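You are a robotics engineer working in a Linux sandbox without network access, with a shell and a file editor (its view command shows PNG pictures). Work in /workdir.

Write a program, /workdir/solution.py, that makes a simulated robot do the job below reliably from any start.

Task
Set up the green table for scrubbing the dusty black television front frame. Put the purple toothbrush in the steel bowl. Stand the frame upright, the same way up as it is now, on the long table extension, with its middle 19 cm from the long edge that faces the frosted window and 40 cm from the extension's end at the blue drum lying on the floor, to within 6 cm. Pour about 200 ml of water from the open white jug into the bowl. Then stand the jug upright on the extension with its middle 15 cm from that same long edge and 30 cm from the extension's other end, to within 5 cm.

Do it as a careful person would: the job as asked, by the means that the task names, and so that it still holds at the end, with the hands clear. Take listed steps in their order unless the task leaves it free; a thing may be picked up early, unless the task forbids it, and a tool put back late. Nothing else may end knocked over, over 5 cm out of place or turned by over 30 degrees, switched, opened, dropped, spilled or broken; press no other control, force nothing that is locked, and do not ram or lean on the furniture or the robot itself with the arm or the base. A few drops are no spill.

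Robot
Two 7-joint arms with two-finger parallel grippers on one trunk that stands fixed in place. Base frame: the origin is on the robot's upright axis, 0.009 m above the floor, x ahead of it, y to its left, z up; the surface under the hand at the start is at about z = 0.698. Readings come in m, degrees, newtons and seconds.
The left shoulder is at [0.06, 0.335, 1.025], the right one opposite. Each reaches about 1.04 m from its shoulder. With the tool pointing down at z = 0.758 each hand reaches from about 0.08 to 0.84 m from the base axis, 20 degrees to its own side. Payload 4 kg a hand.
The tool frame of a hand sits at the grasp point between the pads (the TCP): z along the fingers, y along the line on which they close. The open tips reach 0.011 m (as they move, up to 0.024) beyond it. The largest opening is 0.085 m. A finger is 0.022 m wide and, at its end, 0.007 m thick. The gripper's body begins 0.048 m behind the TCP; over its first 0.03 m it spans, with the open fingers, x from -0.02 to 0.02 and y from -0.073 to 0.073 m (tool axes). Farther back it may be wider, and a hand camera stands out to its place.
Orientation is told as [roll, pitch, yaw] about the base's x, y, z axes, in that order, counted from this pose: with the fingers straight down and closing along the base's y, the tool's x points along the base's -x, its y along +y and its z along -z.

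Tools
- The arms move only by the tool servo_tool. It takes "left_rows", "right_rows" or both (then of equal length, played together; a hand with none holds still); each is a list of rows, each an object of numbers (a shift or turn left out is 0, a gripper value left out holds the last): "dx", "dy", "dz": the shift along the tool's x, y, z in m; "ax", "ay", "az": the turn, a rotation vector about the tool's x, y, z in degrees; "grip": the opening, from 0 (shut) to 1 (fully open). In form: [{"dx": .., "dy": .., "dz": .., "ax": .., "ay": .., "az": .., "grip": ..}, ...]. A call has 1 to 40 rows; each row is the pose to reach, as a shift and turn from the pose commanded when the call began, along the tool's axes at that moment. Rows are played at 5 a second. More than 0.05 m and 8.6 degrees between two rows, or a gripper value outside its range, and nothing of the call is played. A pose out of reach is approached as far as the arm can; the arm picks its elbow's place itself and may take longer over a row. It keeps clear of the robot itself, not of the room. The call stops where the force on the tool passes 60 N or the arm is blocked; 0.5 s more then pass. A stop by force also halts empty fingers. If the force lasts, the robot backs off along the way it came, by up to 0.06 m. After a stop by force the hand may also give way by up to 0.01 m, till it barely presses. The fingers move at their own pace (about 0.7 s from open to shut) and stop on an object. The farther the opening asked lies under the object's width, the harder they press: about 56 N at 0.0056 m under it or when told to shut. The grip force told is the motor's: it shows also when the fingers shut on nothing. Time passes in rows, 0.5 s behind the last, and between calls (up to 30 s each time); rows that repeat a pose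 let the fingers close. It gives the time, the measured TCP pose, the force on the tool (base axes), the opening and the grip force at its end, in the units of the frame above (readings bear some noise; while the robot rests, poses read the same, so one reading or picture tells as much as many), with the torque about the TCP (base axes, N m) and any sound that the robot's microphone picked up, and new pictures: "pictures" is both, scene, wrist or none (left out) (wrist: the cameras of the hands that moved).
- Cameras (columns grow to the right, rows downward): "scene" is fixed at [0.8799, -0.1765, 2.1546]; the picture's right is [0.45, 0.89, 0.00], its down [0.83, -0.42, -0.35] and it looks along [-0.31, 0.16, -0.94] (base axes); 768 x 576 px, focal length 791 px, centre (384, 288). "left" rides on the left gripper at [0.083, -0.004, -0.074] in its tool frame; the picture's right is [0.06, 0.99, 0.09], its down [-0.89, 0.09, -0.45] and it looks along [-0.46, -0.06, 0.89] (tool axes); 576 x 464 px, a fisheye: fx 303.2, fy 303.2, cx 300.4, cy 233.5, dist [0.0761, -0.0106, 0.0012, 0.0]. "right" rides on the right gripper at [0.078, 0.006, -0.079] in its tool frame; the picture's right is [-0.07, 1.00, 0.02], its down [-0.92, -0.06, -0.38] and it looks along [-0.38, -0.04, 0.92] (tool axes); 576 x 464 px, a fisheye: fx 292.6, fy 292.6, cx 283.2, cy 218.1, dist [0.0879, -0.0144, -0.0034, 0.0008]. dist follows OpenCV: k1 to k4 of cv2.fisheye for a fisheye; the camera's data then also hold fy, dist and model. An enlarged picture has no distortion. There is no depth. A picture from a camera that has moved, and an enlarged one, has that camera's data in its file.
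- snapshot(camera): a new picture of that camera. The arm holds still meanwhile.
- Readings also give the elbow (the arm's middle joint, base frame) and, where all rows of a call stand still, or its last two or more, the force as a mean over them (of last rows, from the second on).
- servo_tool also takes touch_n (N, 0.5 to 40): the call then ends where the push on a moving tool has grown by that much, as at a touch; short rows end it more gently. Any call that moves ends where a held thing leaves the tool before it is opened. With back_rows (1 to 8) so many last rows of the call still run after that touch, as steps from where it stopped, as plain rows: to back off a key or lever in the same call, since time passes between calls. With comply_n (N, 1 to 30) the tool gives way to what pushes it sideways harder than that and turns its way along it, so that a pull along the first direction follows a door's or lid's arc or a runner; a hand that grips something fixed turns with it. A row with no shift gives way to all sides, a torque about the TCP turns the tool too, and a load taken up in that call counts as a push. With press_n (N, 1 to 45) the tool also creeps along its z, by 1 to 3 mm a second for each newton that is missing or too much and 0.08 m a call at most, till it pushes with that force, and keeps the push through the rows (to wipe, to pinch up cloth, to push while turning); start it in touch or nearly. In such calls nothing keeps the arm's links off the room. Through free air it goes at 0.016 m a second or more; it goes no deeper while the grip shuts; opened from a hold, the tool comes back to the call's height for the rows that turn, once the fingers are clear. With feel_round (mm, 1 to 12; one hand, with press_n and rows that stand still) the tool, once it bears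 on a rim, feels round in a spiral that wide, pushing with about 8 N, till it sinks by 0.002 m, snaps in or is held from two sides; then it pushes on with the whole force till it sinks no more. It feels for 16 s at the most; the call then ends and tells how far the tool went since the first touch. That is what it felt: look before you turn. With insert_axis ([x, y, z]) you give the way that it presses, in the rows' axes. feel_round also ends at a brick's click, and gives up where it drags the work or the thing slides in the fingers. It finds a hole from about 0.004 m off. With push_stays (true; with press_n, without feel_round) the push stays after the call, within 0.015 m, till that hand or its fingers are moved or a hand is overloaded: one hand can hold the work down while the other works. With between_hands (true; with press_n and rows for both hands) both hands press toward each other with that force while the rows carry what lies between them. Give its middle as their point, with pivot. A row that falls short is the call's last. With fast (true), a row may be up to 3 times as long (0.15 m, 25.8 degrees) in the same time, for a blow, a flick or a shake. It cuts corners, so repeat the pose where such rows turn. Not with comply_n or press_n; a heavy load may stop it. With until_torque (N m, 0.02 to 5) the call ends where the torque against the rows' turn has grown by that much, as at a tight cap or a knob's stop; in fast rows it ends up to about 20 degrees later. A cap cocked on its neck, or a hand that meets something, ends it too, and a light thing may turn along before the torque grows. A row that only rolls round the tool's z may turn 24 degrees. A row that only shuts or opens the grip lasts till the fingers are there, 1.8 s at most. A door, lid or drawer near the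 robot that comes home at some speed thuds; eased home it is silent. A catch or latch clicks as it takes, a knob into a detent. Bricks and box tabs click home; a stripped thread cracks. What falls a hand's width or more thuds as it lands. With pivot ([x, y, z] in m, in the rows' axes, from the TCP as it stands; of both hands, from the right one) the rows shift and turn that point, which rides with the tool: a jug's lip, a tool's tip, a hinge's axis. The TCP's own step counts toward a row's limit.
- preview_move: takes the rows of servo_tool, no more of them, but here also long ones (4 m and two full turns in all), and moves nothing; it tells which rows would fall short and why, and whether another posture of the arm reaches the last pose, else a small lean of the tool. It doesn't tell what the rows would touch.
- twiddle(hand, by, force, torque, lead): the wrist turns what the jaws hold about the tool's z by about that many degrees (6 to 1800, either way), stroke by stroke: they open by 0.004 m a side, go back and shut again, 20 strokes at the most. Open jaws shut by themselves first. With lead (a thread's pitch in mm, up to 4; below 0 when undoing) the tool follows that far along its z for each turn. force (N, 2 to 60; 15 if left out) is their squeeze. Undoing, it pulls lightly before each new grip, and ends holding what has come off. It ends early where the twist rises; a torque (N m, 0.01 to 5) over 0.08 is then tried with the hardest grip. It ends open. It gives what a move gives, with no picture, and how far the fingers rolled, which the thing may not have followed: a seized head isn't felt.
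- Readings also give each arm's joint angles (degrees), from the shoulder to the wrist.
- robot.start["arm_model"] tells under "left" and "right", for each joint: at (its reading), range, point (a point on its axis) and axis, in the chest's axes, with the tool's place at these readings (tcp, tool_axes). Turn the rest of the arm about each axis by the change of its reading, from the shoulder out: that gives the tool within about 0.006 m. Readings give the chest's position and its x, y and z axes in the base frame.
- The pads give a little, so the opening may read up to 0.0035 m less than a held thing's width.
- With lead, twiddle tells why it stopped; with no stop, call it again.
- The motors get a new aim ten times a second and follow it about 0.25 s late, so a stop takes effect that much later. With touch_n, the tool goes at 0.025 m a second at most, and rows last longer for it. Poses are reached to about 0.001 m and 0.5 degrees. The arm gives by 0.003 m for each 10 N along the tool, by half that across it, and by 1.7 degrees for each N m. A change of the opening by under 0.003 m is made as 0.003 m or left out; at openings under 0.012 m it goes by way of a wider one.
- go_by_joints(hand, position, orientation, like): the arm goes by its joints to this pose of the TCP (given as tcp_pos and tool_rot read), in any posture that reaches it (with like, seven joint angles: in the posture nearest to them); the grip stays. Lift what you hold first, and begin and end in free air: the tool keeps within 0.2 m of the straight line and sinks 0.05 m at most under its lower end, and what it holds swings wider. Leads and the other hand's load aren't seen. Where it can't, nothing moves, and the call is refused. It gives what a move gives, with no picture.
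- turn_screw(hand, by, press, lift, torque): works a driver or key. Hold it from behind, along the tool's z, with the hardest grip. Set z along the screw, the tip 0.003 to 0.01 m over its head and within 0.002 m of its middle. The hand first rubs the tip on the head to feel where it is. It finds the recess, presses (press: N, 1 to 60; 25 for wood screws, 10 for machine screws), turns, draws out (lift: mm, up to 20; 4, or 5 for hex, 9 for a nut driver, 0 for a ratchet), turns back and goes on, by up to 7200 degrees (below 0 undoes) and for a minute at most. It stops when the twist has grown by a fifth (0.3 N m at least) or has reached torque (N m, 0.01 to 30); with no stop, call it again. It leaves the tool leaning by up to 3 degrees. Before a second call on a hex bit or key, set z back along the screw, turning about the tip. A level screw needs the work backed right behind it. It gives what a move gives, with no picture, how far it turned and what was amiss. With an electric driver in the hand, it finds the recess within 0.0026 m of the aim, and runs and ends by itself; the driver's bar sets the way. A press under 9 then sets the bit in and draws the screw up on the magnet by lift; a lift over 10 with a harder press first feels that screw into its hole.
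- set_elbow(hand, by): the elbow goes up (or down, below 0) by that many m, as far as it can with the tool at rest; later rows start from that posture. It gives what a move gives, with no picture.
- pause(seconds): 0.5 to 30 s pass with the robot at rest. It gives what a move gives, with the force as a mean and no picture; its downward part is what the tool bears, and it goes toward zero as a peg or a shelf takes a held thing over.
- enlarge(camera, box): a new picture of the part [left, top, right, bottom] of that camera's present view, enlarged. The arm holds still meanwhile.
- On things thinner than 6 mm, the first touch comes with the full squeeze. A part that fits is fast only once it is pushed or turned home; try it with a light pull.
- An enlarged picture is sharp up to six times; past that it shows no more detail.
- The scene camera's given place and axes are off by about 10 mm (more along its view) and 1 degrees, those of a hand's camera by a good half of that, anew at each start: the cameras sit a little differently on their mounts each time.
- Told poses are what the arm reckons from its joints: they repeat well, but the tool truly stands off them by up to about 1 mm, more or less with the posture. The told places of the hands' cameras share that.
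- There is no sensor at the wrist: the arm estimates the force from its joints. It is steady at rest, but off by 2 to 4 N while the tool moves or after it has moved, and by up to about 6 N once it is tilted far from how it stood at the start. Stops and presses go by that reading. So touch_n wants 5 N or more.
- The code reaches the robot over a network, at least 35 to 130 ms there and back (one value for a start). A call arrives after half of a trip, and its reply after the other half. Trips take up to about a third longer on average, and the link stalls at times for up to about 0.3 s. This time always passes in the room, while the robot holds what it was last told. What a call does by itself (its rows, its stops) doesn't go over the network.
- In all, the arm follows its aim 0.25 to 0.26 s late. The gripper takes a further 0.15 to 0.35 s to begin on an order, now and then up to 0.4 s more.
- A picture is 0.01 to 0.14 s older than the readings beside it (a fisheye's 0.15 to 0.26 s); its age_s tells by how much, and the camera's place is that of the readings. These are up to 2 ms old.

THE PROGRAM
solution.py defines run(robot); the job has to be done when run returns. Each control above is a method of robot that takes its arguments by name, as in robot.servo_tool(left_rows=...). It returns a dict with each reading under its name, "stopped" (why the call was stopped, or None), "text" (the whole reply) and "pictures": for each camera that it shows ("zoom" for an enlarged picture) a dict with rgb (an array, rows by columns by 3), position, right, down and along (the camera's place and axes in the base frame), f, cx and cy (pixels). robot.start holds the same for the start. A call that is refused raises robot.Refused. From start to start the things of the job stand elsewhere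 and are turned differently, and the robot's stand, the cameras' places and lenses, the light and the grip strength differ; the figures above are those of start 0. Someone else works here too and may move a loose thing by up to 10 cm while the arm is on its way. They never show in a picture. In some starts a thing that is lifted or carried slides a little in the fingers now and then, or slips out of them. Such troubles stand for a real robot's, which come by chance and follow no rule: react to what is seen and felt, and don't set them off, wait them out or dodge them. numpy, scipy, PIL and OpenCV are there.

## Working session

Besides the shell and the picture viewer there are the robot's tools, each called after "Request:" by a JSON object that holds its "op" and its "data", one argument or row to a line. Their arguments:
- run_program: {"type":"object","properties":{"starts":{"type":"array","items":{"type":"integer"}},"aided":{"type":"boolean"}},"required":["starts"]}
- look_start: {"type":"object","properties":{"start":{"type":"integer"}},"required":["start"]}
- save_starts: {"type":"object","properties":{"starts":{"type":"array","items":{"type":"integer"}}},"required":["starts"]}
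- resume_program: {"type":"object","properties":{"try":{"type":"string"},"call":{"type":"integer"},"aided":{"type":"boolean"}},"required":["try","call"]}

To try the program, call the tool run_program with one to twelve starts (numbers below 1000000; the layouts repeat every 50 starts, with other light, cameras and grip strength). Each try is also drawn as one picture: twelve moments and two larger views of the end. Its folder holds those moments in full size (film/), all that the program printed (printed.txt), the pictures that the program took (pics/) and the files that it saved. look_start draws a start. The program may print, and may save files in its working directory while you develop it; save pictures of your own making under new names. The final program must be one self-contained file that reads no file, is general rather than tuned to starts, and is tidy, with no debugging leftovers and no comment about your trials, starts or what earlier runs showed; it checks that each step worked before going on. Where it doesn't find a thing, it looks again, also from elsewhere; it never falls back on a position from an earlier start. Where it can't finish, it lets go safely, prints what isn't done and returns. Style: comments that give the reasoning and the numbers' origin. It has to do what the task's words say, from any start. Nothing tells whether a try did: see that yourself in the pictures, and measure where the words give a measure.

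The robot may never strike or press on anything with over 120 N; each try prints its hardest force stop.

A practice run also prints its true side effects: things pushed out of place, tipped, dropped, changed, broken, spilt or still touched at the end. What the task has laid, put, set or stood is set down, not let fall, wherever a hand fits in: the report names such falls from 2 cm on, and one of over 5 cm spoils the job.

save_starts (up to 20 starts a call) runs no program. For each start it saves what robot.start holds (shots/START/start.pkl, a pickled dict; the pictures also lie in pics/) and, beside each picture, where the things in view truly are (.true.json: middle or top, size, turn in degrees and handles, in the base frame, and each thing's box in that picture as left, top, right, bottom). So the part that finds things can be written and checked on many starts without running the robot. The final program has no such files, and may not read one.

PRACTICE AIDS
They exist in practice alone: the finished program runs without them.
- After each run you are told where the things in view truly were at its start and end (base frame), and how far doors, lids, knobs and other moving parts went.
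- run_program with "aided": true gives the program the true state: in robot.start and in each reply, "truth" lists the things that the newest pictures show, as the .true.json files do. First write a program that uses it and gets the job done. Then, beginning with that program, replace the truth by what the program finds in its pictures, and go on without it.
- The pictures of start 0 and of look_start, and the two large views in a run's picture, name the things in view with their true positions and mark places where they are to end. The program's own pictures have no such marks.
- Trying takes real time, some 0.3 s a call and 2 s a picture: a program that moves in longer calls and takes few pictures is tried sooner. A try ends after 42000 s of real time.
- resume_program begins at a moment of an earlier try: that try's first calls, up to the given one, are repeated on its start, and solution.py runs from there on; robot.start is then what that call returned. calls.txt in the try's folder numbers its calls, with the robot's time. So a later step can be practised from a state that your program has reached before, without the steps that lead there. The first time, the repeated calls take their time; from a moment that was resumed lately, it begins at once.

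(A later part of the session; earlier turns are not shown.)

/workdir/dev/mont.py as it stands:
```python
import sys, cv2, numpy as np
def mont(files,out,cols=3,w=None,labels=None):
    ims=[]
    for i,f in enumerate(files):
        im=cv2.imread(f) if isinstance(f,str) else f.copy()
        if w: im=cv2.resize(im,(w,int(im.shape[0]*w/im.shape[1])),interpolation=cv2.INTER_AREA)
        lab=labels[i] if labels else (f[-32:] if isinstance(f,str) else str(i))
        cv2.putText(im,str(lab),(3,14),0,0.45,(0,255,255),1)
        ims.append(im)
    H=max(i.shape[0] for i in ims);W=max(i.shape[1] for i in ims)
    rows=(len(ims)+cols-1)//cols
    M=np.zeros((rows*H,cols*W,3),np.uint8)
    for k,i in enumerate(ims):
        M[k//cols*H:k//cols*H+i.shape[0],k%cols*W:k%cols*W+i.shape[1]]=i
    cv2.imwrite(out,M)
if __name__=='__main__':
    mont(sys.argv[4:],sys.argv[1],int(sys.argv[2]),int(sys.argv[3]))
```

View /tmp/a.png

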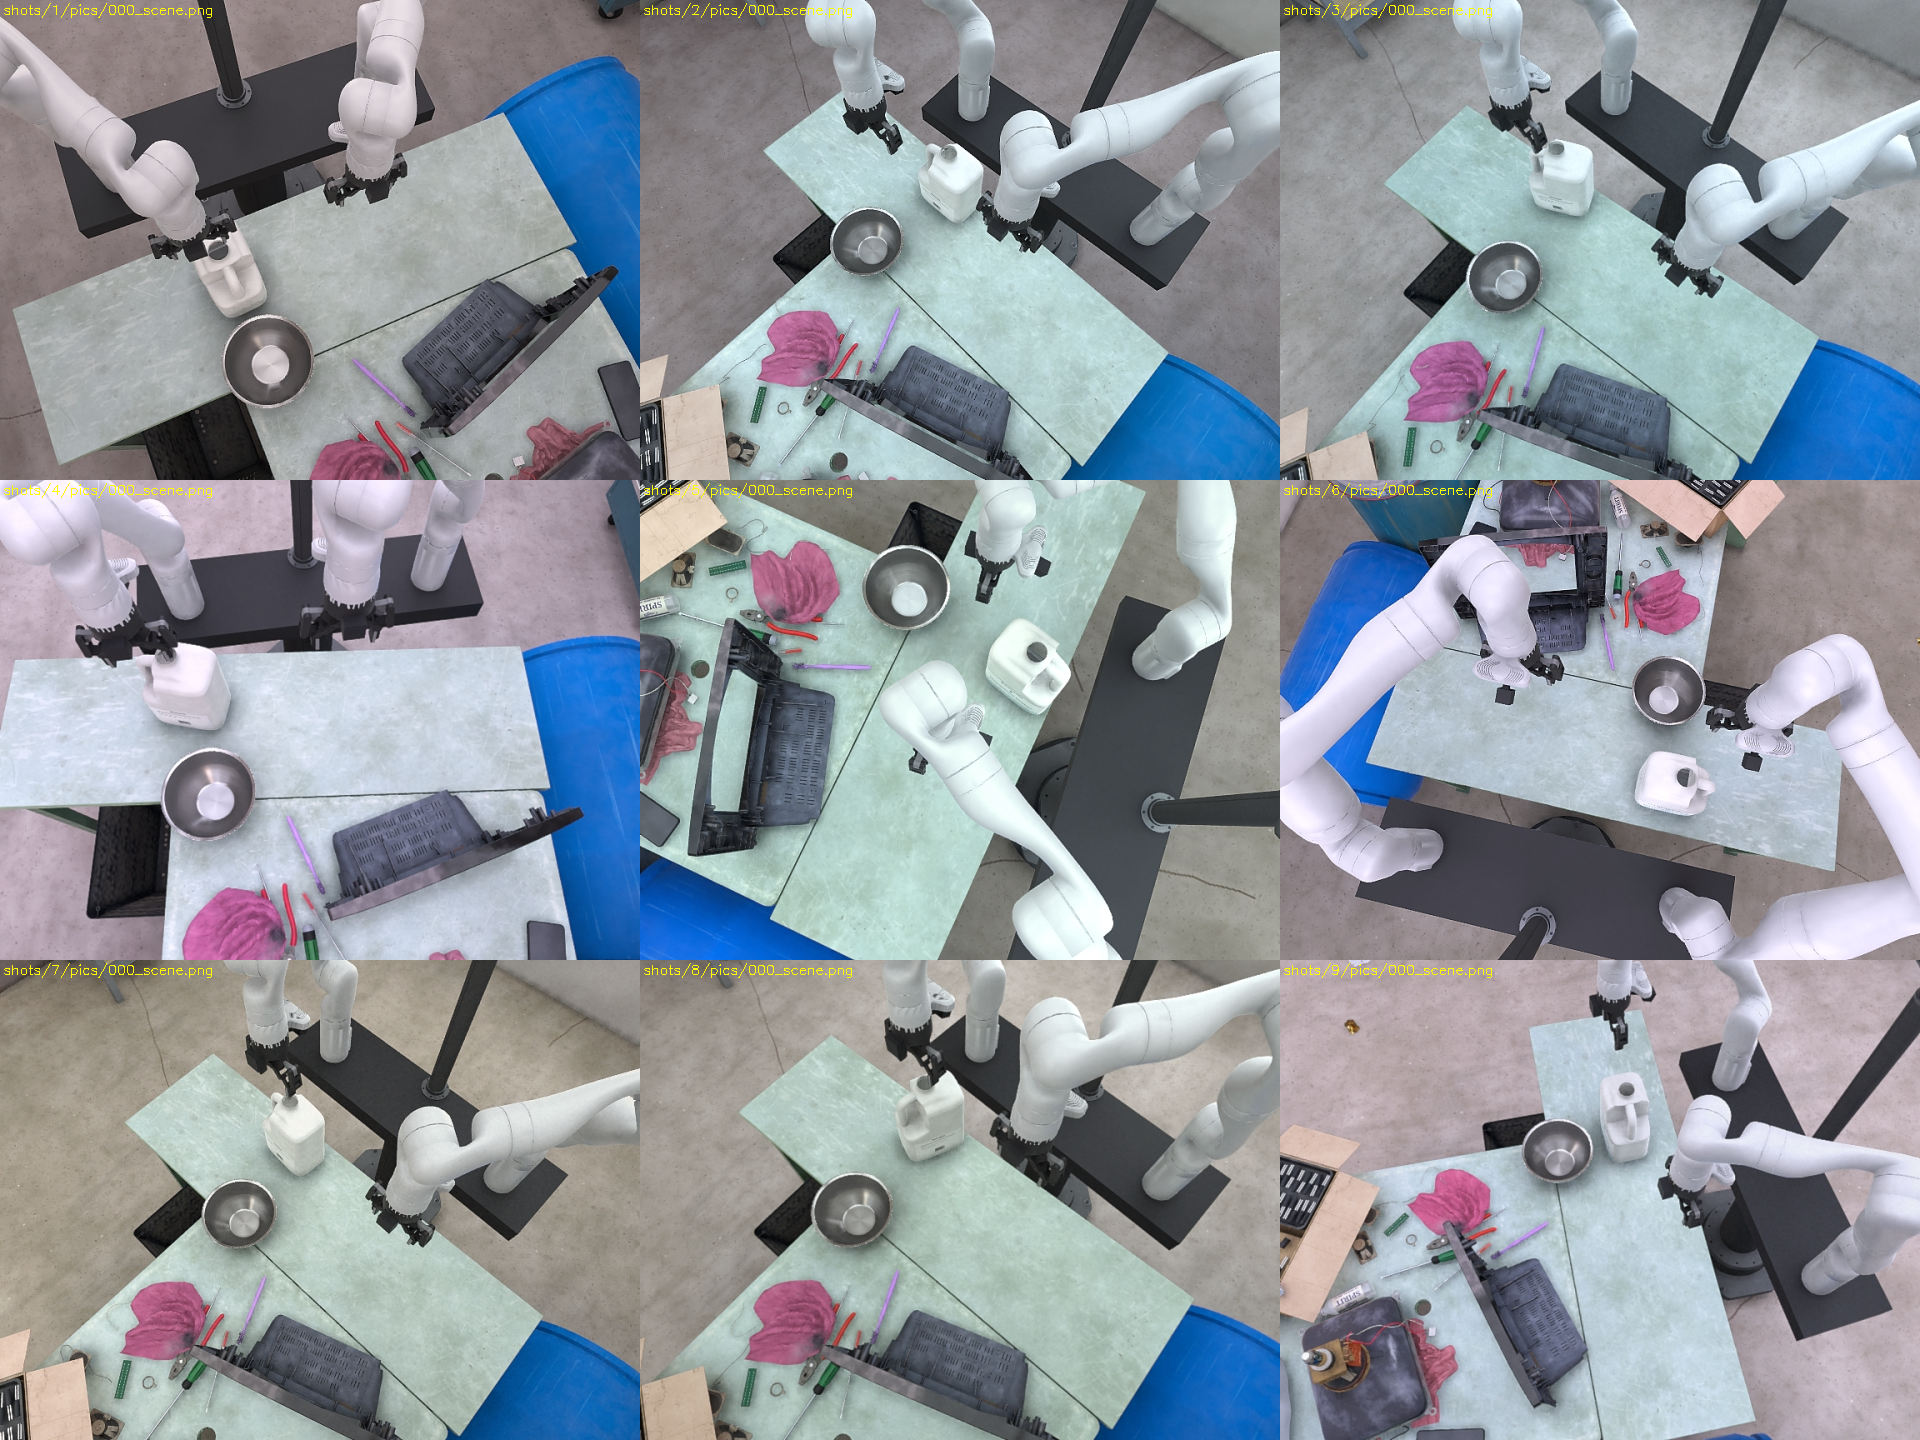

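View /tmp/b.png

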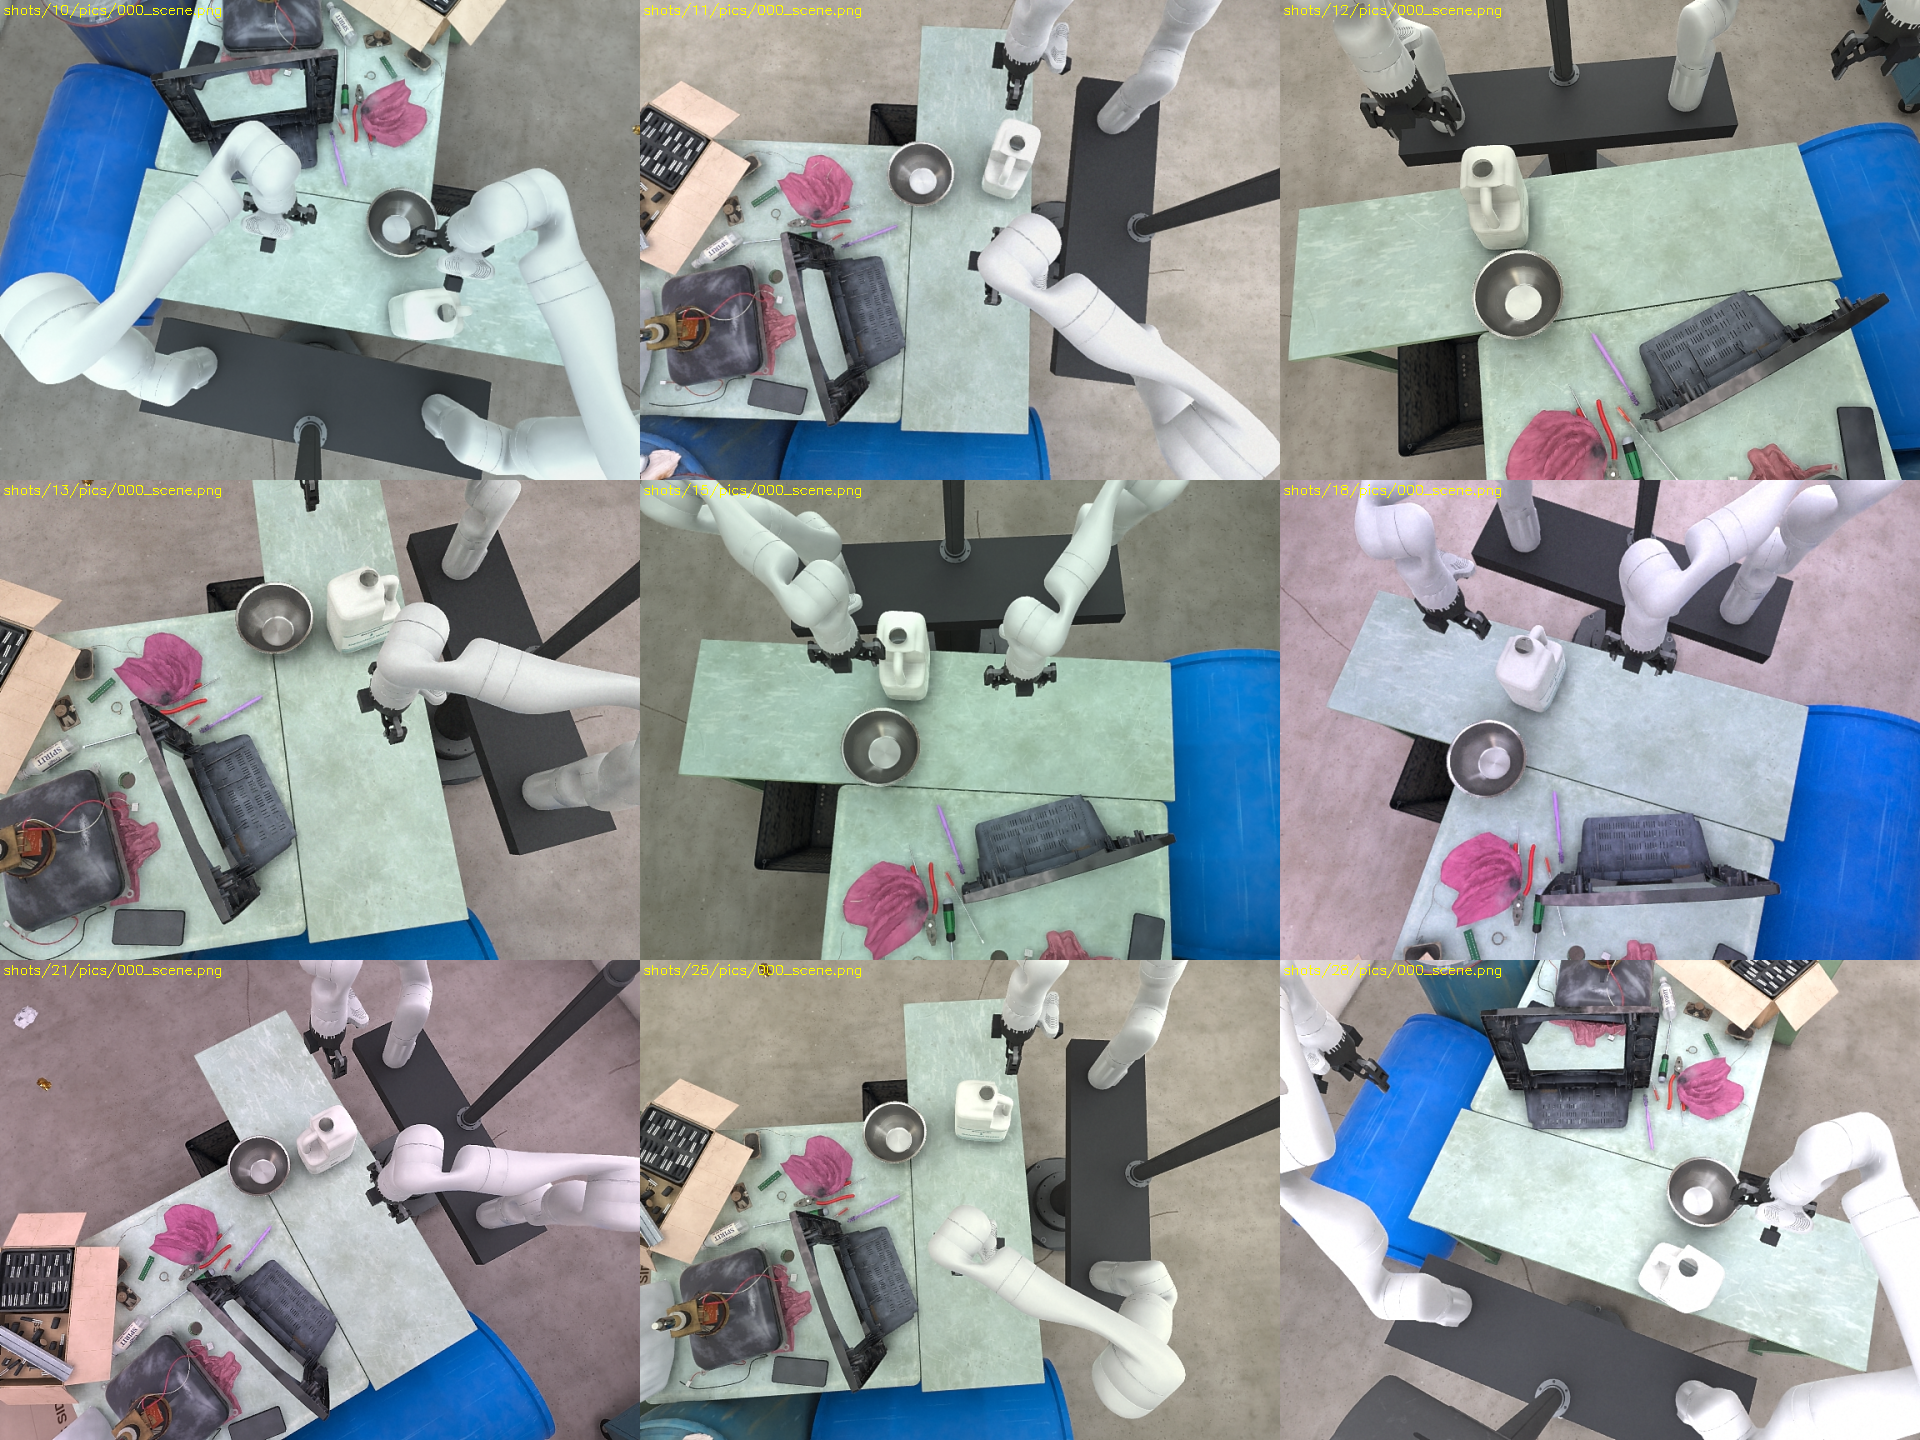

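```bash
cd /workdir; cat > dev/base.py <<'E'
import numpy as np, cv2, pickle
from scipy.spatial.transform import Rotation as Rot
R0=np.diag([-1.,1.,-1.])
Z=np.array([0,0,1.])
def unit(v):
    v=np.asarray(v,float); return v/np.linalg.norm(v)
def rpy2R(rpy): return Rot.from_euler('xyz',rpy,degrees=True).as_matrix()@R0
def R2rpy(R): return Rot.from_matrix(R@R0).as_euler('xyz',degrees=True)
def rot(axis,deg): return Rot.from_rotvec(unit(axis)*np.radians(deg)).as_matrix()
def axes(z,x=None,y=None):
    z=unit(z)
    if x is not None:
        y=unit(np.cross(z,x)); x=np.cross(y,z)
    else:
        x=unit(np.cross(y,z)); y=np.cross(z,x)
    return np.column_stack([x,y,z])
class Cam:
    def __init__(s,p):
        s.rgb=p.get('rgb'); s.pos=np.array(p['position'],float)
        s.R=np.column_stack([p['right'],p['down'],p['along']]).astype(float)
        s.f=p['f']; s.fy=p.get('fy',p['f']); s.cx=p['cx']; s.cy=p['cy']
        s.k=np.array(p['dist']) if p.get('model')=='fisheye' else None
    def project(s,P):
        q=(np.asarray(P,float)-s.pos)@s.R
        if s.k is None:
            a=q[...,0]/q[...,2]; b=q[...,1]/q[...,2]
        else:
            r=np.hypot(q[...,0],q[...,1])+1e-12; t=np.arctan2(r,q[...,2]); t2=t*t
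            d=t*(1+t2*(s.k[0]+t2*(s.k[1]+t2*(s.k[2]+t2*s.k[3]))))
            a=q[...,0]*d/r; b=q[...,1]*d/r
        return np.stack([s.f*a+s.cx,s.fy*b+s.cy],-1)
    def rays(s,uv):
        uv=np.asarray(uv,float); a=(uv[...,0]-s.cx)/s.f; b=(uv[...,1]-s.cy)/s.fy
        if s.k is None: q=np.stack([a,b,np.ones_like(a)],-1)
        else:
            d=np.hypot(a,b)+1e-12; t=d.copy()
            for _ in range(12):
                t2=t*t; t=d/(1+t2*(s.k[0]+t2*(s.k[1]+t2*(s.k[2]+t2*s.k[3]))))
            q=np.stack([a/d*np.sin(t),b/d*np.sin(t),np.cos(t)],-1)
        q=q@s.R.T
        return q/np.linalg.norm(q,axis=-1,keepdims=True)
    def on_plane(s,uv,z):
        d=s.rays(uv); return s.pos+d*((z-s.pos[2])/d[...,2])[...,None]
class Arm:
    def __init__(s,robot,side):
        s.r=robot; s.side=side; s.take(robot.start); s.sync()
    def take(s,o):
        s.o=o
    def get(s,k): return np.array(s.o[s.side+'_'+k],float)
    def sync(s):
        s.p=s.get('tcp_pos'); s.R=rpy2R(s.get('tool_rot'))
    def rows(s,poses,grip=None):
        rows=[]
        for p,R in poses:
            d=s.R.T@(p-s.p); a=np.degrees(Rot.from_matrix(s.R.T@R).as_rotvec())
            row=dict(zip(('dx','dy','dz','ax','ay','az'),map(float,[*d,*a])))
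            if grip is not None: row['grip']=float(grip)
            rows.append(row)
        return rows
    def play(s,poses,grip=None,**kw):
        for i in range(0,len(poses),40):
            ch=poses[i:i+40]
            o=s.r.servo_tool(**{s.side+'_rows':s.rows(ch,grip)},**kw); s.take(o)
            if o['stopped']:
                print(s.side,'STOP',o['stopped']); s.sync(); return o
            s.p,s.R=ch[-1]
            if np.linalg.norm(s.p-s.get('tcp_pos'))>0.02:
                print('short',o['text']); s.sync(); return o
        return o
    def line(s,p,R=None,step=0.04,ang=7):
        p=np.array(p,float); R=s.R if R is None else R
        rv=Rot.from_matrix(R@s.R.T).as_rotvec()
        n=int(max(1,np.ceil(np.linalg.norm(p-s.p)/step),np.ceil(np.degrees(np.linalg.norm(rv))/ang)))
        return [(s.p+(p-s.p)*t,Rot.from_rotvec(rv*t).as_matrix()@s.R) for t in np.arange(1,n+1)/n]
    def go(s,p,R=None,step=0.04,ang=7,grip=None,**kw):
        return s.play(s.line(p,R,step,ang),grip,**kw)
    def hold(s,n=3,grip=None,**kw): return s.play([(s.p,s.R)]*n,grip,**kw)
    def joints_to(s,p,R,like=None):
        kw={} if like is None else {'like':[float(v) for v in like]}
        o=s.r.go_by_joints(hand=s.side,position=[float(v) for v in p],orientation=[float(v) for v in R2rpy(R)],**kw)
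        s.take(o); s.sync(); return o
    def mount(s):
        st=s.r.start; c=Cam(st['pictures'][s.side]); R=rpy2R(st[s.side+'_tool_rot'])
        return R.T@(c.pos-np.array(st[s.side+'_tcp_pos'])),R.T@c.R
    def state(s): return f"t={s.o['clock']} p={s.get('tcp_pos')} r={s.get('tool_rot')} F={s.get('ft_force')} M={s.get('moment')} w={s.get('gripper_width')} gf={s.get('gripper_force')} q={s.get('joint angles')}"
def truth(o): 
    t=o['truth']
    if isinstance(t,dict): t=t.get('things',t)
    return {x['name']:x for x in t}
E
cat > dev/e1.py <<'E'
def run(robot):
    L=Arm(robot,'left'); R=Arm(robot,'right')
    print(robot.start.get('truth'))
    pics={}
    def snap(name,cam):
        o=robot.snapshot(camera=cam); pics[name]=o['pictures'][cam]; return o
    def look(A,eye,at):
        m,Rm=A.mount()
        z=unit(np.array(at)-eye); right=unit(np.cross(z,Z))*-1; 
        Rc=np.column_stack([right,np.cross(z,right),z]); 
        Rt=Rc@Rm.T
        return np.array(eye)-Rt@m,Rt
    o=R.go([0.45,-0.55,1.2]); print(o['text']); print(o.keys())
    L.go([0.4,0.3,1.2])
    o=snap('scene','scene'); print(o['text'])
    for n,b in dict(jug=[170,240,310,380],bowl=[260,360,400,500],frame=[460,270,740,530],tb=[400,410,530,530]).items():
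        o=robot.enlarge(camera='scene',box=b); pics['z'+n]=o['pictures']['zoom']
    print(o['text'],{k:(v if k!='rgb' else v.shape) for k,v in o['pictures']['zoom'].items()})
    J=np.array([0.338,-0.213,0.85])
    # side views of the jug
    for i,(p,rpy) in enumerate([([0.45,-0.55,1.1],[0,0,90]),([0.40,-0.50,0.92],[40,0,0]),([0.36,-0.45,0.83],[80,0,0]),([0.50,-0.40,0.86],[80,0,43])]):
        Rt=rpy2R(rpy)
        if i>0: Rt=Rt@rot(Z,-90)@rot([0,1,0],20)
        R.go(p,Rt); print(R.state()); snap(f'r{i}','right')
    R.go([0.5,-0.5,1.1],rpy2R([0,0,0]))
    L.go([0.45,0.15,1.1],rpy2R([0,-30,20])); snap('lf0','left')
    L.go([0.52,0.17,0.92],rpy2R([0,-50,20])); snap('lf1','left'); print(L.state())
    L.go([0.45,0.05,1.0],rpy2R([0,-30,-90])); snap('l0','left'); print(L.state())
    L.go([0.47,-0.03,0.87],rpy2R([0,-55,-130])); snap('l1','left'); print(L.state())
    pickle.dump(pics,open('pics.pkl','wb'))
E
cat dev/base.py dev/e1.py > solution.py
```

```text
(no output)
```

Request:
{"op": "run_program", "data": {
  "starts": [0],
  "aided": true
}}

```text
start 0: the program ran to its end; ended at 21 s after 24 calls; force stops 0; side effects: none; picture: runs/003_start0/film.png
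truly, at the start (base frame, m): purple toothbrush middle [0.744, 0.042, 0.706], turned 26.0 degrees; wash bowl middle [0.596, -0.142, 0.743], turned 8.0 degrees; television front frame middle [0.726, 0.262, 0.86], turned -69.0 degrees; table extension top [0.436, -0.044, 0.698], turned -88.0 degrees; water jug middle [0.338, -0.213, 0.83], turned -47.0 degrees
truly, at the end (base frame, m): purple toothbrush middle [0.744, 0.042, 0.706], turned 26.0 degrees; wash bowl middle [0.596, -0.142, 0.743], turned 8.0 degrees; television front frame middle [0.726, 0.262, 0.86], turned -69.0 degrees; table extension top [0.436, -0.044, 0.698], turned -88.0 degrees; water jug middle [0.338, -0.213, 0.83], turned -47.0 degrees; steel scriber middle [0.835, -0.031, 0.701], turned 23.0 degrees; small red screwdriver middle [0.902, 0.092, 0.704], turned 34.0 degrees
truly, parts that move: television volume up key slides from 0 (shut) to 1 (open) mm: -0 at the start, -0 to -0 on the way, -0 at the end; television volume down key slides from 0 (shut) to 1 (open) mm: -0 at the start, -0 to -0 on the way, -0 at the end; television menu key slides from 0 (shut) to 1 (open) mm: -0 at the start, -0 to -0 on the way, -0 at the end; television power key slides from 0 (shut) to 1 (open) mm: -0 at the start, -0 to -0 on the way, -0 at the end
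07, 0.01]
left_gripper_width: 0.0853
left_gripper_force: 0.0
left_joint angles: [-23.1, 6.4, -32.9, 72.5, 3.7, 102.1, 171.1]
left_elbow: [0.097, 0.353, 1.4429]
right_tcp_pos: [0.4148, -0.5046, 1.0485]
right_tool_rot: [10.3, -20.4, 34.2]
right_ft_force: [0.2, 2.6, -1.1]
right_moment: [-0.75, -0.33, 0.11]
right_gripper_width: 0.0853
right_gripper_force: 0.1
right_joint angles: [107.0, -80.9, 39.8, 93.8, 59.8, 117.5, 175.2]
right_elbow: [0.188, -0.7251, 1.0952]
right hand out of reach, approached as far as the arm can: row 5 (row 5: joint 6, 7 at its end (1 is at the shoulder); short by 0.023 m and 7.0 degrees)
right joints allow a turn about the tool's z of: [360.0, 0.0]
chest position: [-0.0, 0.0001, 1.0247]
chest axes: [[1.0, 0.0, 0.0], [0.0, 1.0, 0.0], [0.0, 0.0, 1.0]]
t=8.2 p=[ 0.4148 -0.5046  1.0485] r=[ 10.3 -20.4  34.2] F=[ 0.2  2.6 -1.1] M=[-0.75 -0.33  0.11] w=0.0853 gf=0.1 q=[107.  -80.9  39.8  93.8  59.8 117.5 175.2]
short clock: 9.0
left_tcp_pos: [0.4005, 0.2999, 1.2004]
left_tool_rot: [0.2, -0.1, 0.1]
left_ft_force: [-0.6, 1.1, 1.4]
left_moment: [-0.43, -0.05, -0.01]
left_gripper_width: 0.0853
left_gripper_force: 0.1
left_joint angles: [-23.1, 6.4, -32.9, 72.5, 3.7, 102.1, 171.1]
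left_elbow: [0.097, 0.353, 1.4429]
right_tcp_pos: [0.4154, -0.5029, 1.0465]
right_tool_rot: [10.6, -20.8, 34.6]
right_ft_force: [-1.5, 1.3, -0.8]
right_moment: [-0.44, -0.48, 0.0]
right_gripper_width: 0.0853
right_gripper_force: 0.0
right_joint angles: [107.1, -81.4, 39.9, 94.0, 59.8, 117.2, 175.6]
right_elbow: [0.189, -0.725, 1.092]
right hand out of reach, approached as far as the arm can: row 1 (row 1: joint 6, 7 at its end (1 is at the shoulder); short by 0.013 m and 6.0 degrees)
right joints allow a turn about the tool's z of: [360.0, 0.0]
chest position: [-0.0, 0.0001, 1.0247]
chest axes: [[1.0, 0.0, 0.0], [0.0, 1.0, 0.0], [0.0, 0.0, 1.0]]
t=9.0 p=[ 0.4154 -0.5029  1.0465] r=[ 10.6 -20.8  34.6] F=[-1.5  1.3 -0.8] M=[-0.44 -0.48  0.  ] w=0.0853 gf=0.0 q=[107.1 -81.4  39.9  94.   59.8 117.2 175.6]
t=14.8 p=[0.5199 0.1697 0.9192] r=[  0.2 -49.7  20. ] F=[ 2.7  0.6 -0.3] M=[-0.2   0.46  0.31] w=0.0853 gf=0.1 q=[ 44.1  27.5  -1.5 124.8  88.5  44.7  37.6]
t=18.6 p=[0.4497 0.0495 1.0003] r=[  0.  -29.8 -89.9] F=[ 1.3 -1.5  1.2] M=[ 0.23  0.29 -0.19] w=0.0853 gf=0.0 q=[  0.   20.8 -24.2  99.9 155.5 -51.8  81.7]
t=20.6 p=[ 0.4698 -0.0312  0.8697] r=[   0.2  -55.2 -130.1] F=[-1.   3.7  0.4] M=[-0.37 -0.28  0.36] w=0.0853 gf=0.1 q=[  0.9  62.6 -32.2  71.4 155.4 -72.1 120. ]
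```

```bash
cd /workdir; ls runs/003_start0 runs/003_start0/pics; cat runs/003_start0/calls.txt | cut -c1-150; head -c 1500 runs/003_start0/printed.txt; grep -n "dict_keys\|position'" runs/003_start0/printed.txt; python3 dev/mont.py /tmp/a.png 3 640 $(ls runs/003_start0/pics/*zoom*.png runs/003_start0/pics/*left*.png)
```

```text
runs/003_start0:
calls.txt
film
film.png
pics
pics.pkl
printed.txt
solution.py

runs/003_start0/pics:
000_left.json
000_left.png
000_right.json
000_right.png
000_scene.json
000_scene.png
003_scene.json
003_scene.png
004_zoom.json
004_zoom.png
005_zoom.json
005_zoom.png
006_zoom.json
006_zoom.png
007_zoom.json
007_zoom.png
009_right.json
009_right.png
011_right.json
011_right.png
013_right.json
013_right.png
015_right.json
015_right.png
019_left.json
019_left.png
021_left.json
021_left.png
024_left.json
024_left.png
026_left.json
026_left.png
1 2.3 s servo_tool
2 4.2 s servo_tool
3 4.3 s snapshot
4 4.4 s enlarge
5 4.4 s enlarge
6 4.5 s enlarge
7 4.6 s enlarge
8 5.3 s servo_tool
9 5.4 s snapshot
10 6.5 s servo_tool
11 6.6 s snapshot
12 8.2 s servo_tool
13 8.2 s snapshot
14 9.0 s servo_tool
15 9.0 s snapshot
16 11.0 s servo_tool
17 12.9 s servo_tool
18 13.0 s snapshot
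19 14.8 s servo_tool
20 14.8 s snapshot
21 18.6 s servo_tool
22 18.7 s snapshot
23 20.6 s servo_tool
24 20.7 s snapshot
[{'name': 'purple toothbrush', 'centre': [0.744, 0.042, 0.706], 'size': [0.183, 0.012, 0.015], 'yaw': 26.0, 'tilt': 0, 'foot_top_z': [0.698, 0.714]}, {'name': 'wash bowl', 'centre': [0.596, -0.142, 0.743], 'size': [0.196, 0.193, 0.088], 'yaw': 8.0, 'tilt': 0, 'foot_top_z': [0.698, 0.787]}, {'name': 'television front frame', 'centre': [0.726, 0.262, 0.86], 'size': [0.434, 0.161, 0.323], 'yaw': -69.0, 'tilt': 0, 'foot_top_z': [0.698, 1.022]}, {'name': 'table extension', 'top': [0.436, -0.044, 0.698], 'size': [1.257, 0.363], 'yaw': -88.0}, {'name': 'water jug', 'centre': [0.338, -0.213, 0.83], 'size': [0.167, 0.116, 0.263], 'yaw': -47.0, 'tilt': 0, 'foot_top_z': [0.698, 0.962], 'handles': [[0.385, -0.263, 0.866]]}]
clock: 2.3
left_tcp_pos: [0.4429, 0.1256, 1.0426]
left_tool_rot: [0.1, -0.2, 0.0]
left_ft_force: [0.4, -0.6, 0.6]
left_moment: [0.03, 0.11, -0.02]
left_gripper_width: 0.0853
left_gripper_force: 0.1
left_joint angles: [2.1, 21.9, -37.9, 84.9, 13.7, 77.8, 139.2]
left_elbow: [0.2129, 0.3309, 1.4169]
right_tcp_pos: [0.4496, -0.5398, 1.195]
right_tool_rot: [0.1, -0.2, 0.0]
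right_ft_force: [-3.2, 2.4, -0.7]
right_moment: [-0.49, -0.45, 0.08]
right_gripper_width: 0.0853
right_gripper_force: 0.1
right_joint angles: [113.3, -39.4, 84.9, 57.1, 45.5, 117.7, 175.5]
right_elbow: [0.1741, -0.566, 1.3542]
right hand out of reach, approached as far as the arm can: row 8 (row 8: joint 6, 7 at its end (1 is at the shoulder); short by 0.011 m and 0.0 degrees)
right joints allow a turn a23:dict_keys(['stopped', 'text', 'clock', 'left_tcp_pos', 'left_tool_rot', 'left_ft_force', 'left_moment', 'left_gripper_width', 'left_gripper_force', 'left_joint angles', 'left_elbow', 'right_tcp_pos', 'right_tool_rot', 'right_ft_force', 'right_moment', 'right_gripper_width', 'right_gripper_force', 'right_joint angles', 'right_elbow', 'right hand out of reach, approached as far as the arm can', "right joints allow a turn about the tool's z of", 'chest position', 'chest axes', 'truth', 'pictures'])
25:4.80 times; it has an f, cx and cy of its own {'position': array([ 0.8799, -0.1765,  2.1546]), 'right': array([0.452, 0.892, 0.   ]), 'down': array([ 0.8349, -0.4231, -0.352 ]), 'along': array([-0.314 ,  0.1591, -0.936 ]), 'f': 3798.1, 'cx': -4.8, 'cy': -585.6, 'age_s': 0.025, 'rgb': (576, 768, 3)}
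```

View /tmp/a.png

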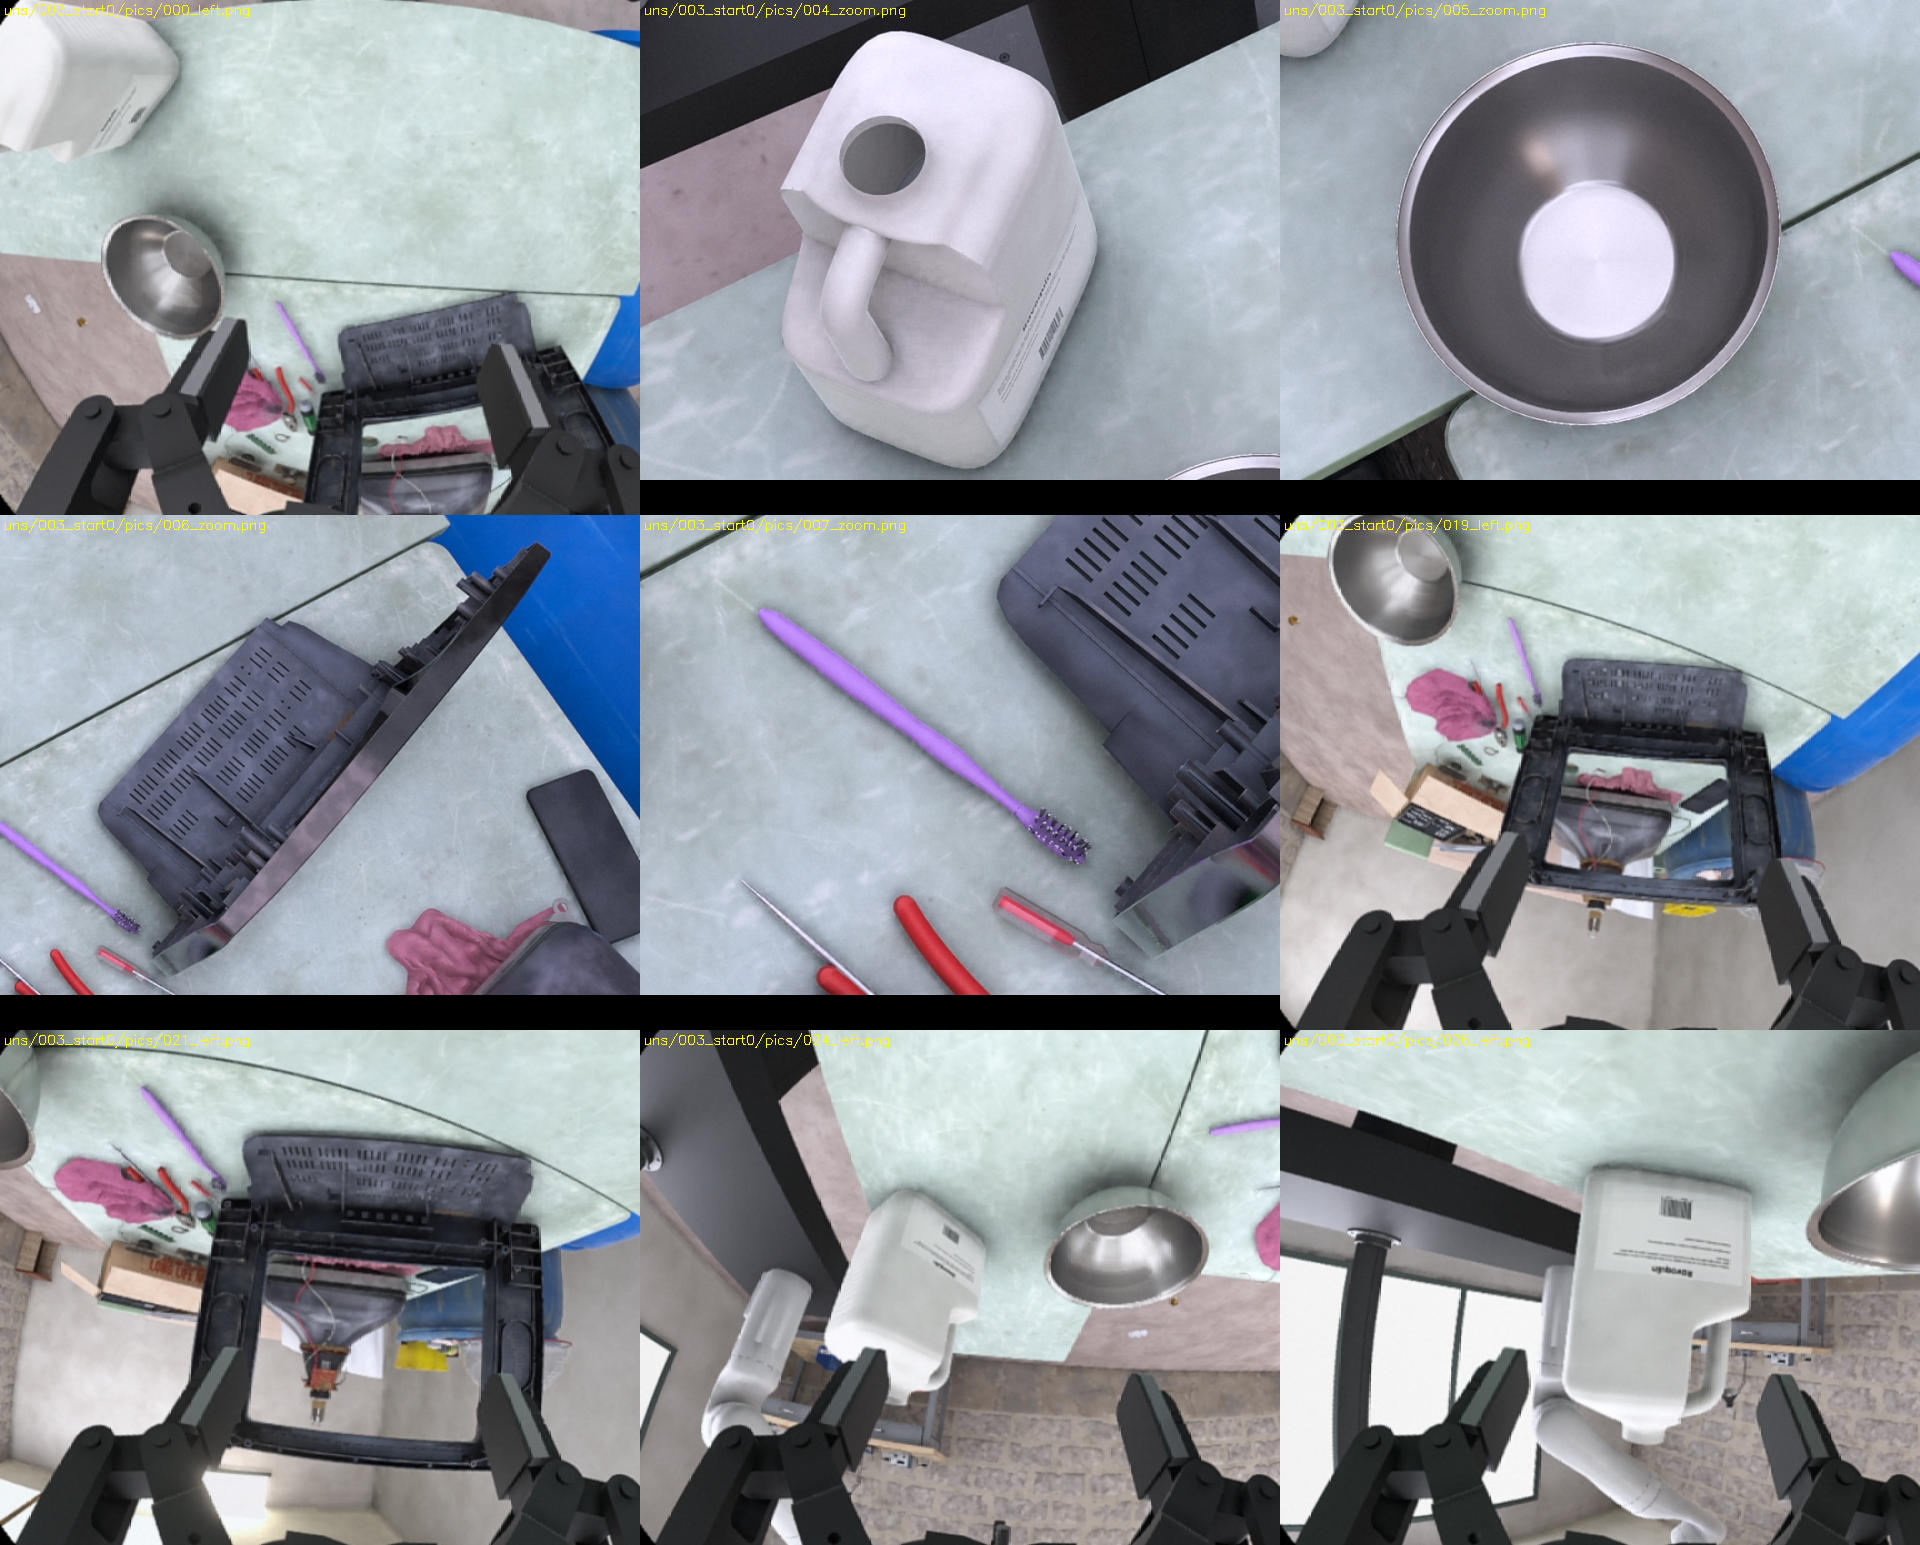

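```bash
cd /workdir; cat >> dev/base.py <<'E'
class Chain:
    def __init__(s,start,side):
        m=start['arm_model'][side]; C=np.array(start['chest axes'],float).T; c=np.array(start['chest position'],float)
        s.q0=np.radians(m['at']); s.lim=np.radians(m['range'])
        s.pt=np.array(m['point'])@C.T+c; ax=np.array(m['axis'])@C.T; s.ax=ax/np.linalg.norm(ax,axis=1)[:,None]
        s.tcp=C@np.array(m['tcp'])+c; s.Rt=Rot.from_matrix(C@np.array(m['tool_axes']).T).as_matrix()
        s.K=np.array([[[0,-a[2],a[1]],[a[2],0,-a[0]],[-a[1],a[0],0]] for a in s.ax]); s.K2=s.K@s.K
    def fk(s,q):
        # q: (n,7)
        n=len(q); R=np.tile(np.eye(3),(n,1,1)); t=np.zeros((n,3)); P=np.zeros((n,7,3)); A=np.zeros((n,7,3))
        for i in range(7):
            P[:,i]=R@s.pt[i]+t; A[:,i]=R@s.ax[i]
            Ri=np.eye(3)+np.sin(q[:,i])[:,None,None]*s.K[i]+(1-np.cos(q[:,i]))[:,None,None]*s.K2[i]
            R=R@Ri; t=P[:,i]-R@s.pt[i]
        return R@s.tcp+t,R@s.Rt,P,A
    def ik(s,q,p,R,iters=30,centre=0.0):
        q=q.copy(); mid=s.lim.mean(1); half=(s.lim[:,1]-s.lim[:,0])/2
        for k in range(iters+1):
            pp,RR,P,A=s.fk(q)
            e=np.concatenate([p-pp,0.3*Rot.from_matrix(R@RR.transpose(0,2,1)).as_rotvec()],1)
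            if k==iters: break
            J=np.concatenate([np.cross(A,pp[:,None]-P),0.3*A],2).transpose(0,2,1)
            g=-centre*((q-mid)/half)**3*(k<iters-2)
            r=e-(J@g[...,None])[...,0]
            dq=g+(J.transpose(0,2,1)@np.linalg.solve(J@J.transpose(0,2,1)+1e-4*np.eye(6),r[...,None]))[...,0]
            dq*=np.minimum(1,0.5/(np.abs(dq).max(1,keepdims=True)+1e-9))
            q=np.clip(q+dq,s.lim[:,0],s.lim[:,1])
        return q,np.linalg.norm(e,axis=1),P
    def plan(s,poses,n=150,seed=0):
        rng=np.random.default_rng(seed); q=rng.uniform(s.lim[:,0],s.lim[:,1],(n,7))
        q,e,P=s.ik(q,*poses[0],40); q=q[e<1e-3]
        if len(q)==0: return None
        Q=[q]; worst=np.zeros(len(q)); PP=[]
        for p,R in poses:
            q,e,P=s.ik(q,p,R,4,0.02); Q.append(q); worst=np.maximum(worst,e); PP.append(P)
        Q=np.array(Q); PP=np.array(PP)
        margin=np.degrees(np.minimum(Q-s.lim[:,0],s.lim[:,1]-Q).min((0,2)))
        elbow=PP[:,:,3,2].min(0)
        return Q,margin,elbow,worst,PP
def path(keys,step=0.04,ang=8):
    out=[keys[0]]
    for (p0,R0_),(p1,R1) in zip(keys,keys[1:]):
        rv=Rot.from_matrix(R1@R0_.T).as_rotvec()
        n=int(max(1,np.ceil(np.linalg.norm(p1-p0)/step),np.ceil(np.degrees(np.linalg.norm(rv))/ang)))
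        out+=[(p0+(p1-p0)*t,Rot.from_rotvec(rv*t).as_matrix()@R0_) for t in np.arange(1,n+1)/n]
    return out
def best_posture(ch,keys,verbose=True):
    r=ch.plan(path(keys))
    if r is None: return None
    Q,margin,elbow,worst,PP=r
    sc=np.minimum(margin,30)+100*np.minimum(elbow-1.15,0)-1000*worst
    i=np.argmax(sc)
    if verbose: print('posture',np.degrees(Q[0,i]).round(),np.degrees(Q[-1,i]).round(),margin[i].round(),elbow[i].round(2),worst[i].round(4))
    return np.degrees(Q[0,i])
E
cat > dev/t1.py <<'E'
exec(open('dev/base.py').read())
st=pickle.load(open('shots/0/start.pkl','rb'))
ch=Chain(st,'left')
p,R,_,_=ch.fk(np.radians([[0.9,62.6,-32.2,71.4,155.4,-72.1,120.]])); print(p,R2rpy(R[0]))
ch=Chain(st,'right')
p,R,_,_=ch.fk(np.radians([[107.1,-81.4,39.9,94.,59.8,117.2,175.6]])); print(p,R2rpy(R[0]))
import time
J=np.array([0.338,-0.213,0.698]); B=np.array([0.596,-0.142,0.698])
def tool(yaw,pitch,up,tilt=0):
    h=rot(Z,yaw)@[1,0,0]
    z=-h*np.cos(np.radians(pitch))-Z*np.sin(np.radians(pitch))
    return axes(z,x=(Z-0.3*h)*up)
for pitch in (0,20,45,70):
  for up in (1,-1):
    for pyaw in (-90,-120,-150):
        keys=[]
        yaw=-90; h=rot(Z,yaw)@[1,0,0]; g=J+h*0.068+Z*0.168; R=tool(yaw,pitch,up)
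        keys=[(g-R[:,2]*0.08,R),(g,R),(g+Z*0.05,R)]
        h=rot(Z,pyaw)@[1,0,0]; R=tool(pyaw,pitch,up); ax=np.cross(h,Z)
        for t,off,hh in ((0,0.18,0.30),(45,0.05,0.28),(90,0.02,0.19)):
            T=rot(ax,t); lip=B+h*off+Z*hh
            keys.append((lip+T@(h*0.085-Z*0.095),T@R))
        print(pitch,up,pyaw,end=' '); t=time.time(); best_posture(ch,keys)
print(time.time()-t)
E
python3 dev/t1.py
```

```text
[[-0.08062085  0.08484644  0.92337884]] [65.04688164 50.68784186 95.37654492]
[[0.16587834 0.06877637 0.98449727]] [ 70.46864674 -84.83730829   6.91458947]
0 1 -90 posture [-155.  110.  -52.   17.  -82.   33.   60.] [-87.  91.  -0.   2. -93.   9. -20.] 0.0 1.08 0.1873
0 1 -120 posture [-155.  110.  -52.   17.  -82.   33.   60.] [-79.  88.   1.   2. -88.   5. -46.] 0.0 1.11 0.0227
0 1 -150 posture [-47. -72.  15.  17. -17. -14. -39.] [  35.    4.   46.    5.  -13.  -23. -144.] 0.0 0.83 0.1043
0 -1 -90 posture [-146.  119.  -35.   17.  -81.   47. -105.] [ -90.  106.   23.    2. -112.   27. -175.] 0.0 1.04 0.1596
0 -1 -120 posture [-35. -50.  43.  17. -43. -14. 175.] [ 36.   2.  56.   2. -16. -21.  76.] 0.0 1.05 0.0379
0 -1 -150 posture [-48. -95. -12.  17.   3.  -2. 112.] [ 19. -17.   2.   5.  17.  -6.   8.] 3.0 0.69 0.0001
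20 1 -90 posture [-148.   93.  -42.   26.  -82.   22.   54.] [-78.  96.   1.   2. -79.   4. -30.] 0.0 1.15 0.1623
20 1 -120 posture [-135.  125.   -2.   27.  -71.   57.   96.] [-122.  126.  109.    2.  -62.  103.   60.] 0.0 0.99 0.1042
20 1 -150 posture [-44. -49.  15.  26. -20. -25. -39.] [ -83.   78.  -33.    2.  -59.    9. -106.] 0.0 1.07 0.1566
20 -1 -90 posture [-136.  117.  -11.   27.  -78.   50.  -98.] [ -87.  118.   42.    2. -113.   31. -175.] 0.0 0.99 0.137
20 -1 -120 posture [-135.  126.   -1.   27.  -70.   58.  -82.] [-121.  126.  107.    2.  -55.  102. -115.] 0.0 0.99 0.1059
20 -1 -150 posture [  23.  -99. -128.   24.   13.   55.   35.] [ 54. -62. -67.   2.  72.  72.  -8.] 0.0 0.71 0.0967
45 1 -90 posture [  50.  -59. -154.   32.  -65.   58.   98.] [ 54. -60. -40.   2. -55. 112. 101.] 0.0 0.89 0.1279
45 1 -120 posture [  53.  -52. -162.   32.  -73.   51.   84.] [ 57. -59. -46.   2. -71. 103.  63.] 0.0 0.9 0.1866
45 1 -150 posture [  56.  -38. -175.   32.  -81.   37.   66.] [ 61. -62. -69.   2. -84.  98.  12.] 0.0 0.97 0.2293
45 -1 -90 posture [-120.   94.   -1.   35.  -82.   29. -122.] [ -86.  126.   58.    2. -110.   30. -175.] 0.0 0.99 0.1123
45 -1 -120 posture [  55.  -44. -169.   32.  -79.   44. -107.] [  55.  -58.  -42.    2.  -81.  105. -123.] 0.0 0.89 0.1861
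45 -1 -150 posture [  56.  -38. -175.   32.  -81.   37. -114.] [  63.  -62.  -75.    2.  -66.   96. -155.] 0.0 0.96 0.2301
70 1 -90 posture [ -24.  -33.  -28.   39.   14.  -15. -112.] [  60.  -36.   36.    2.   58.   39. -102.] 0.0 1.14 0.1582
70 1 -120 posture [  68.  -53. -135.   36.  -72.   51.   74.] [ 59. -57. -14.   2. -84. 105.  69.] 0.0 0.9 0.2544
70 1 -150 posture [ 32. -69. -94.  37.   3.  55. 175.] [ 57. -57. -37.   2.  63.  72. 175.] 0.0 0.86 0.3297
70 -1 -90 posture [  86.  -28. -160.   36.  -84.   20. -140.] [  82.  -81.  -89.    2. -119.   38. -175.] 0.0 0.86 0.1055
70 -1 -120 posture [  86.  -28. -160.   36.  -84.   20. -140.] [  75.  -76.  -77.    2. -122.   59. -175.] 0.0 0.9 0.2192
70 -1 -150 posture [  86.  -28. -160.   36.  -84.   20. -140.] [  63.  -61.  -57.    2.  -81.   97. -155.] 0.0 0.94 0.3499
0.08269429206848145
```

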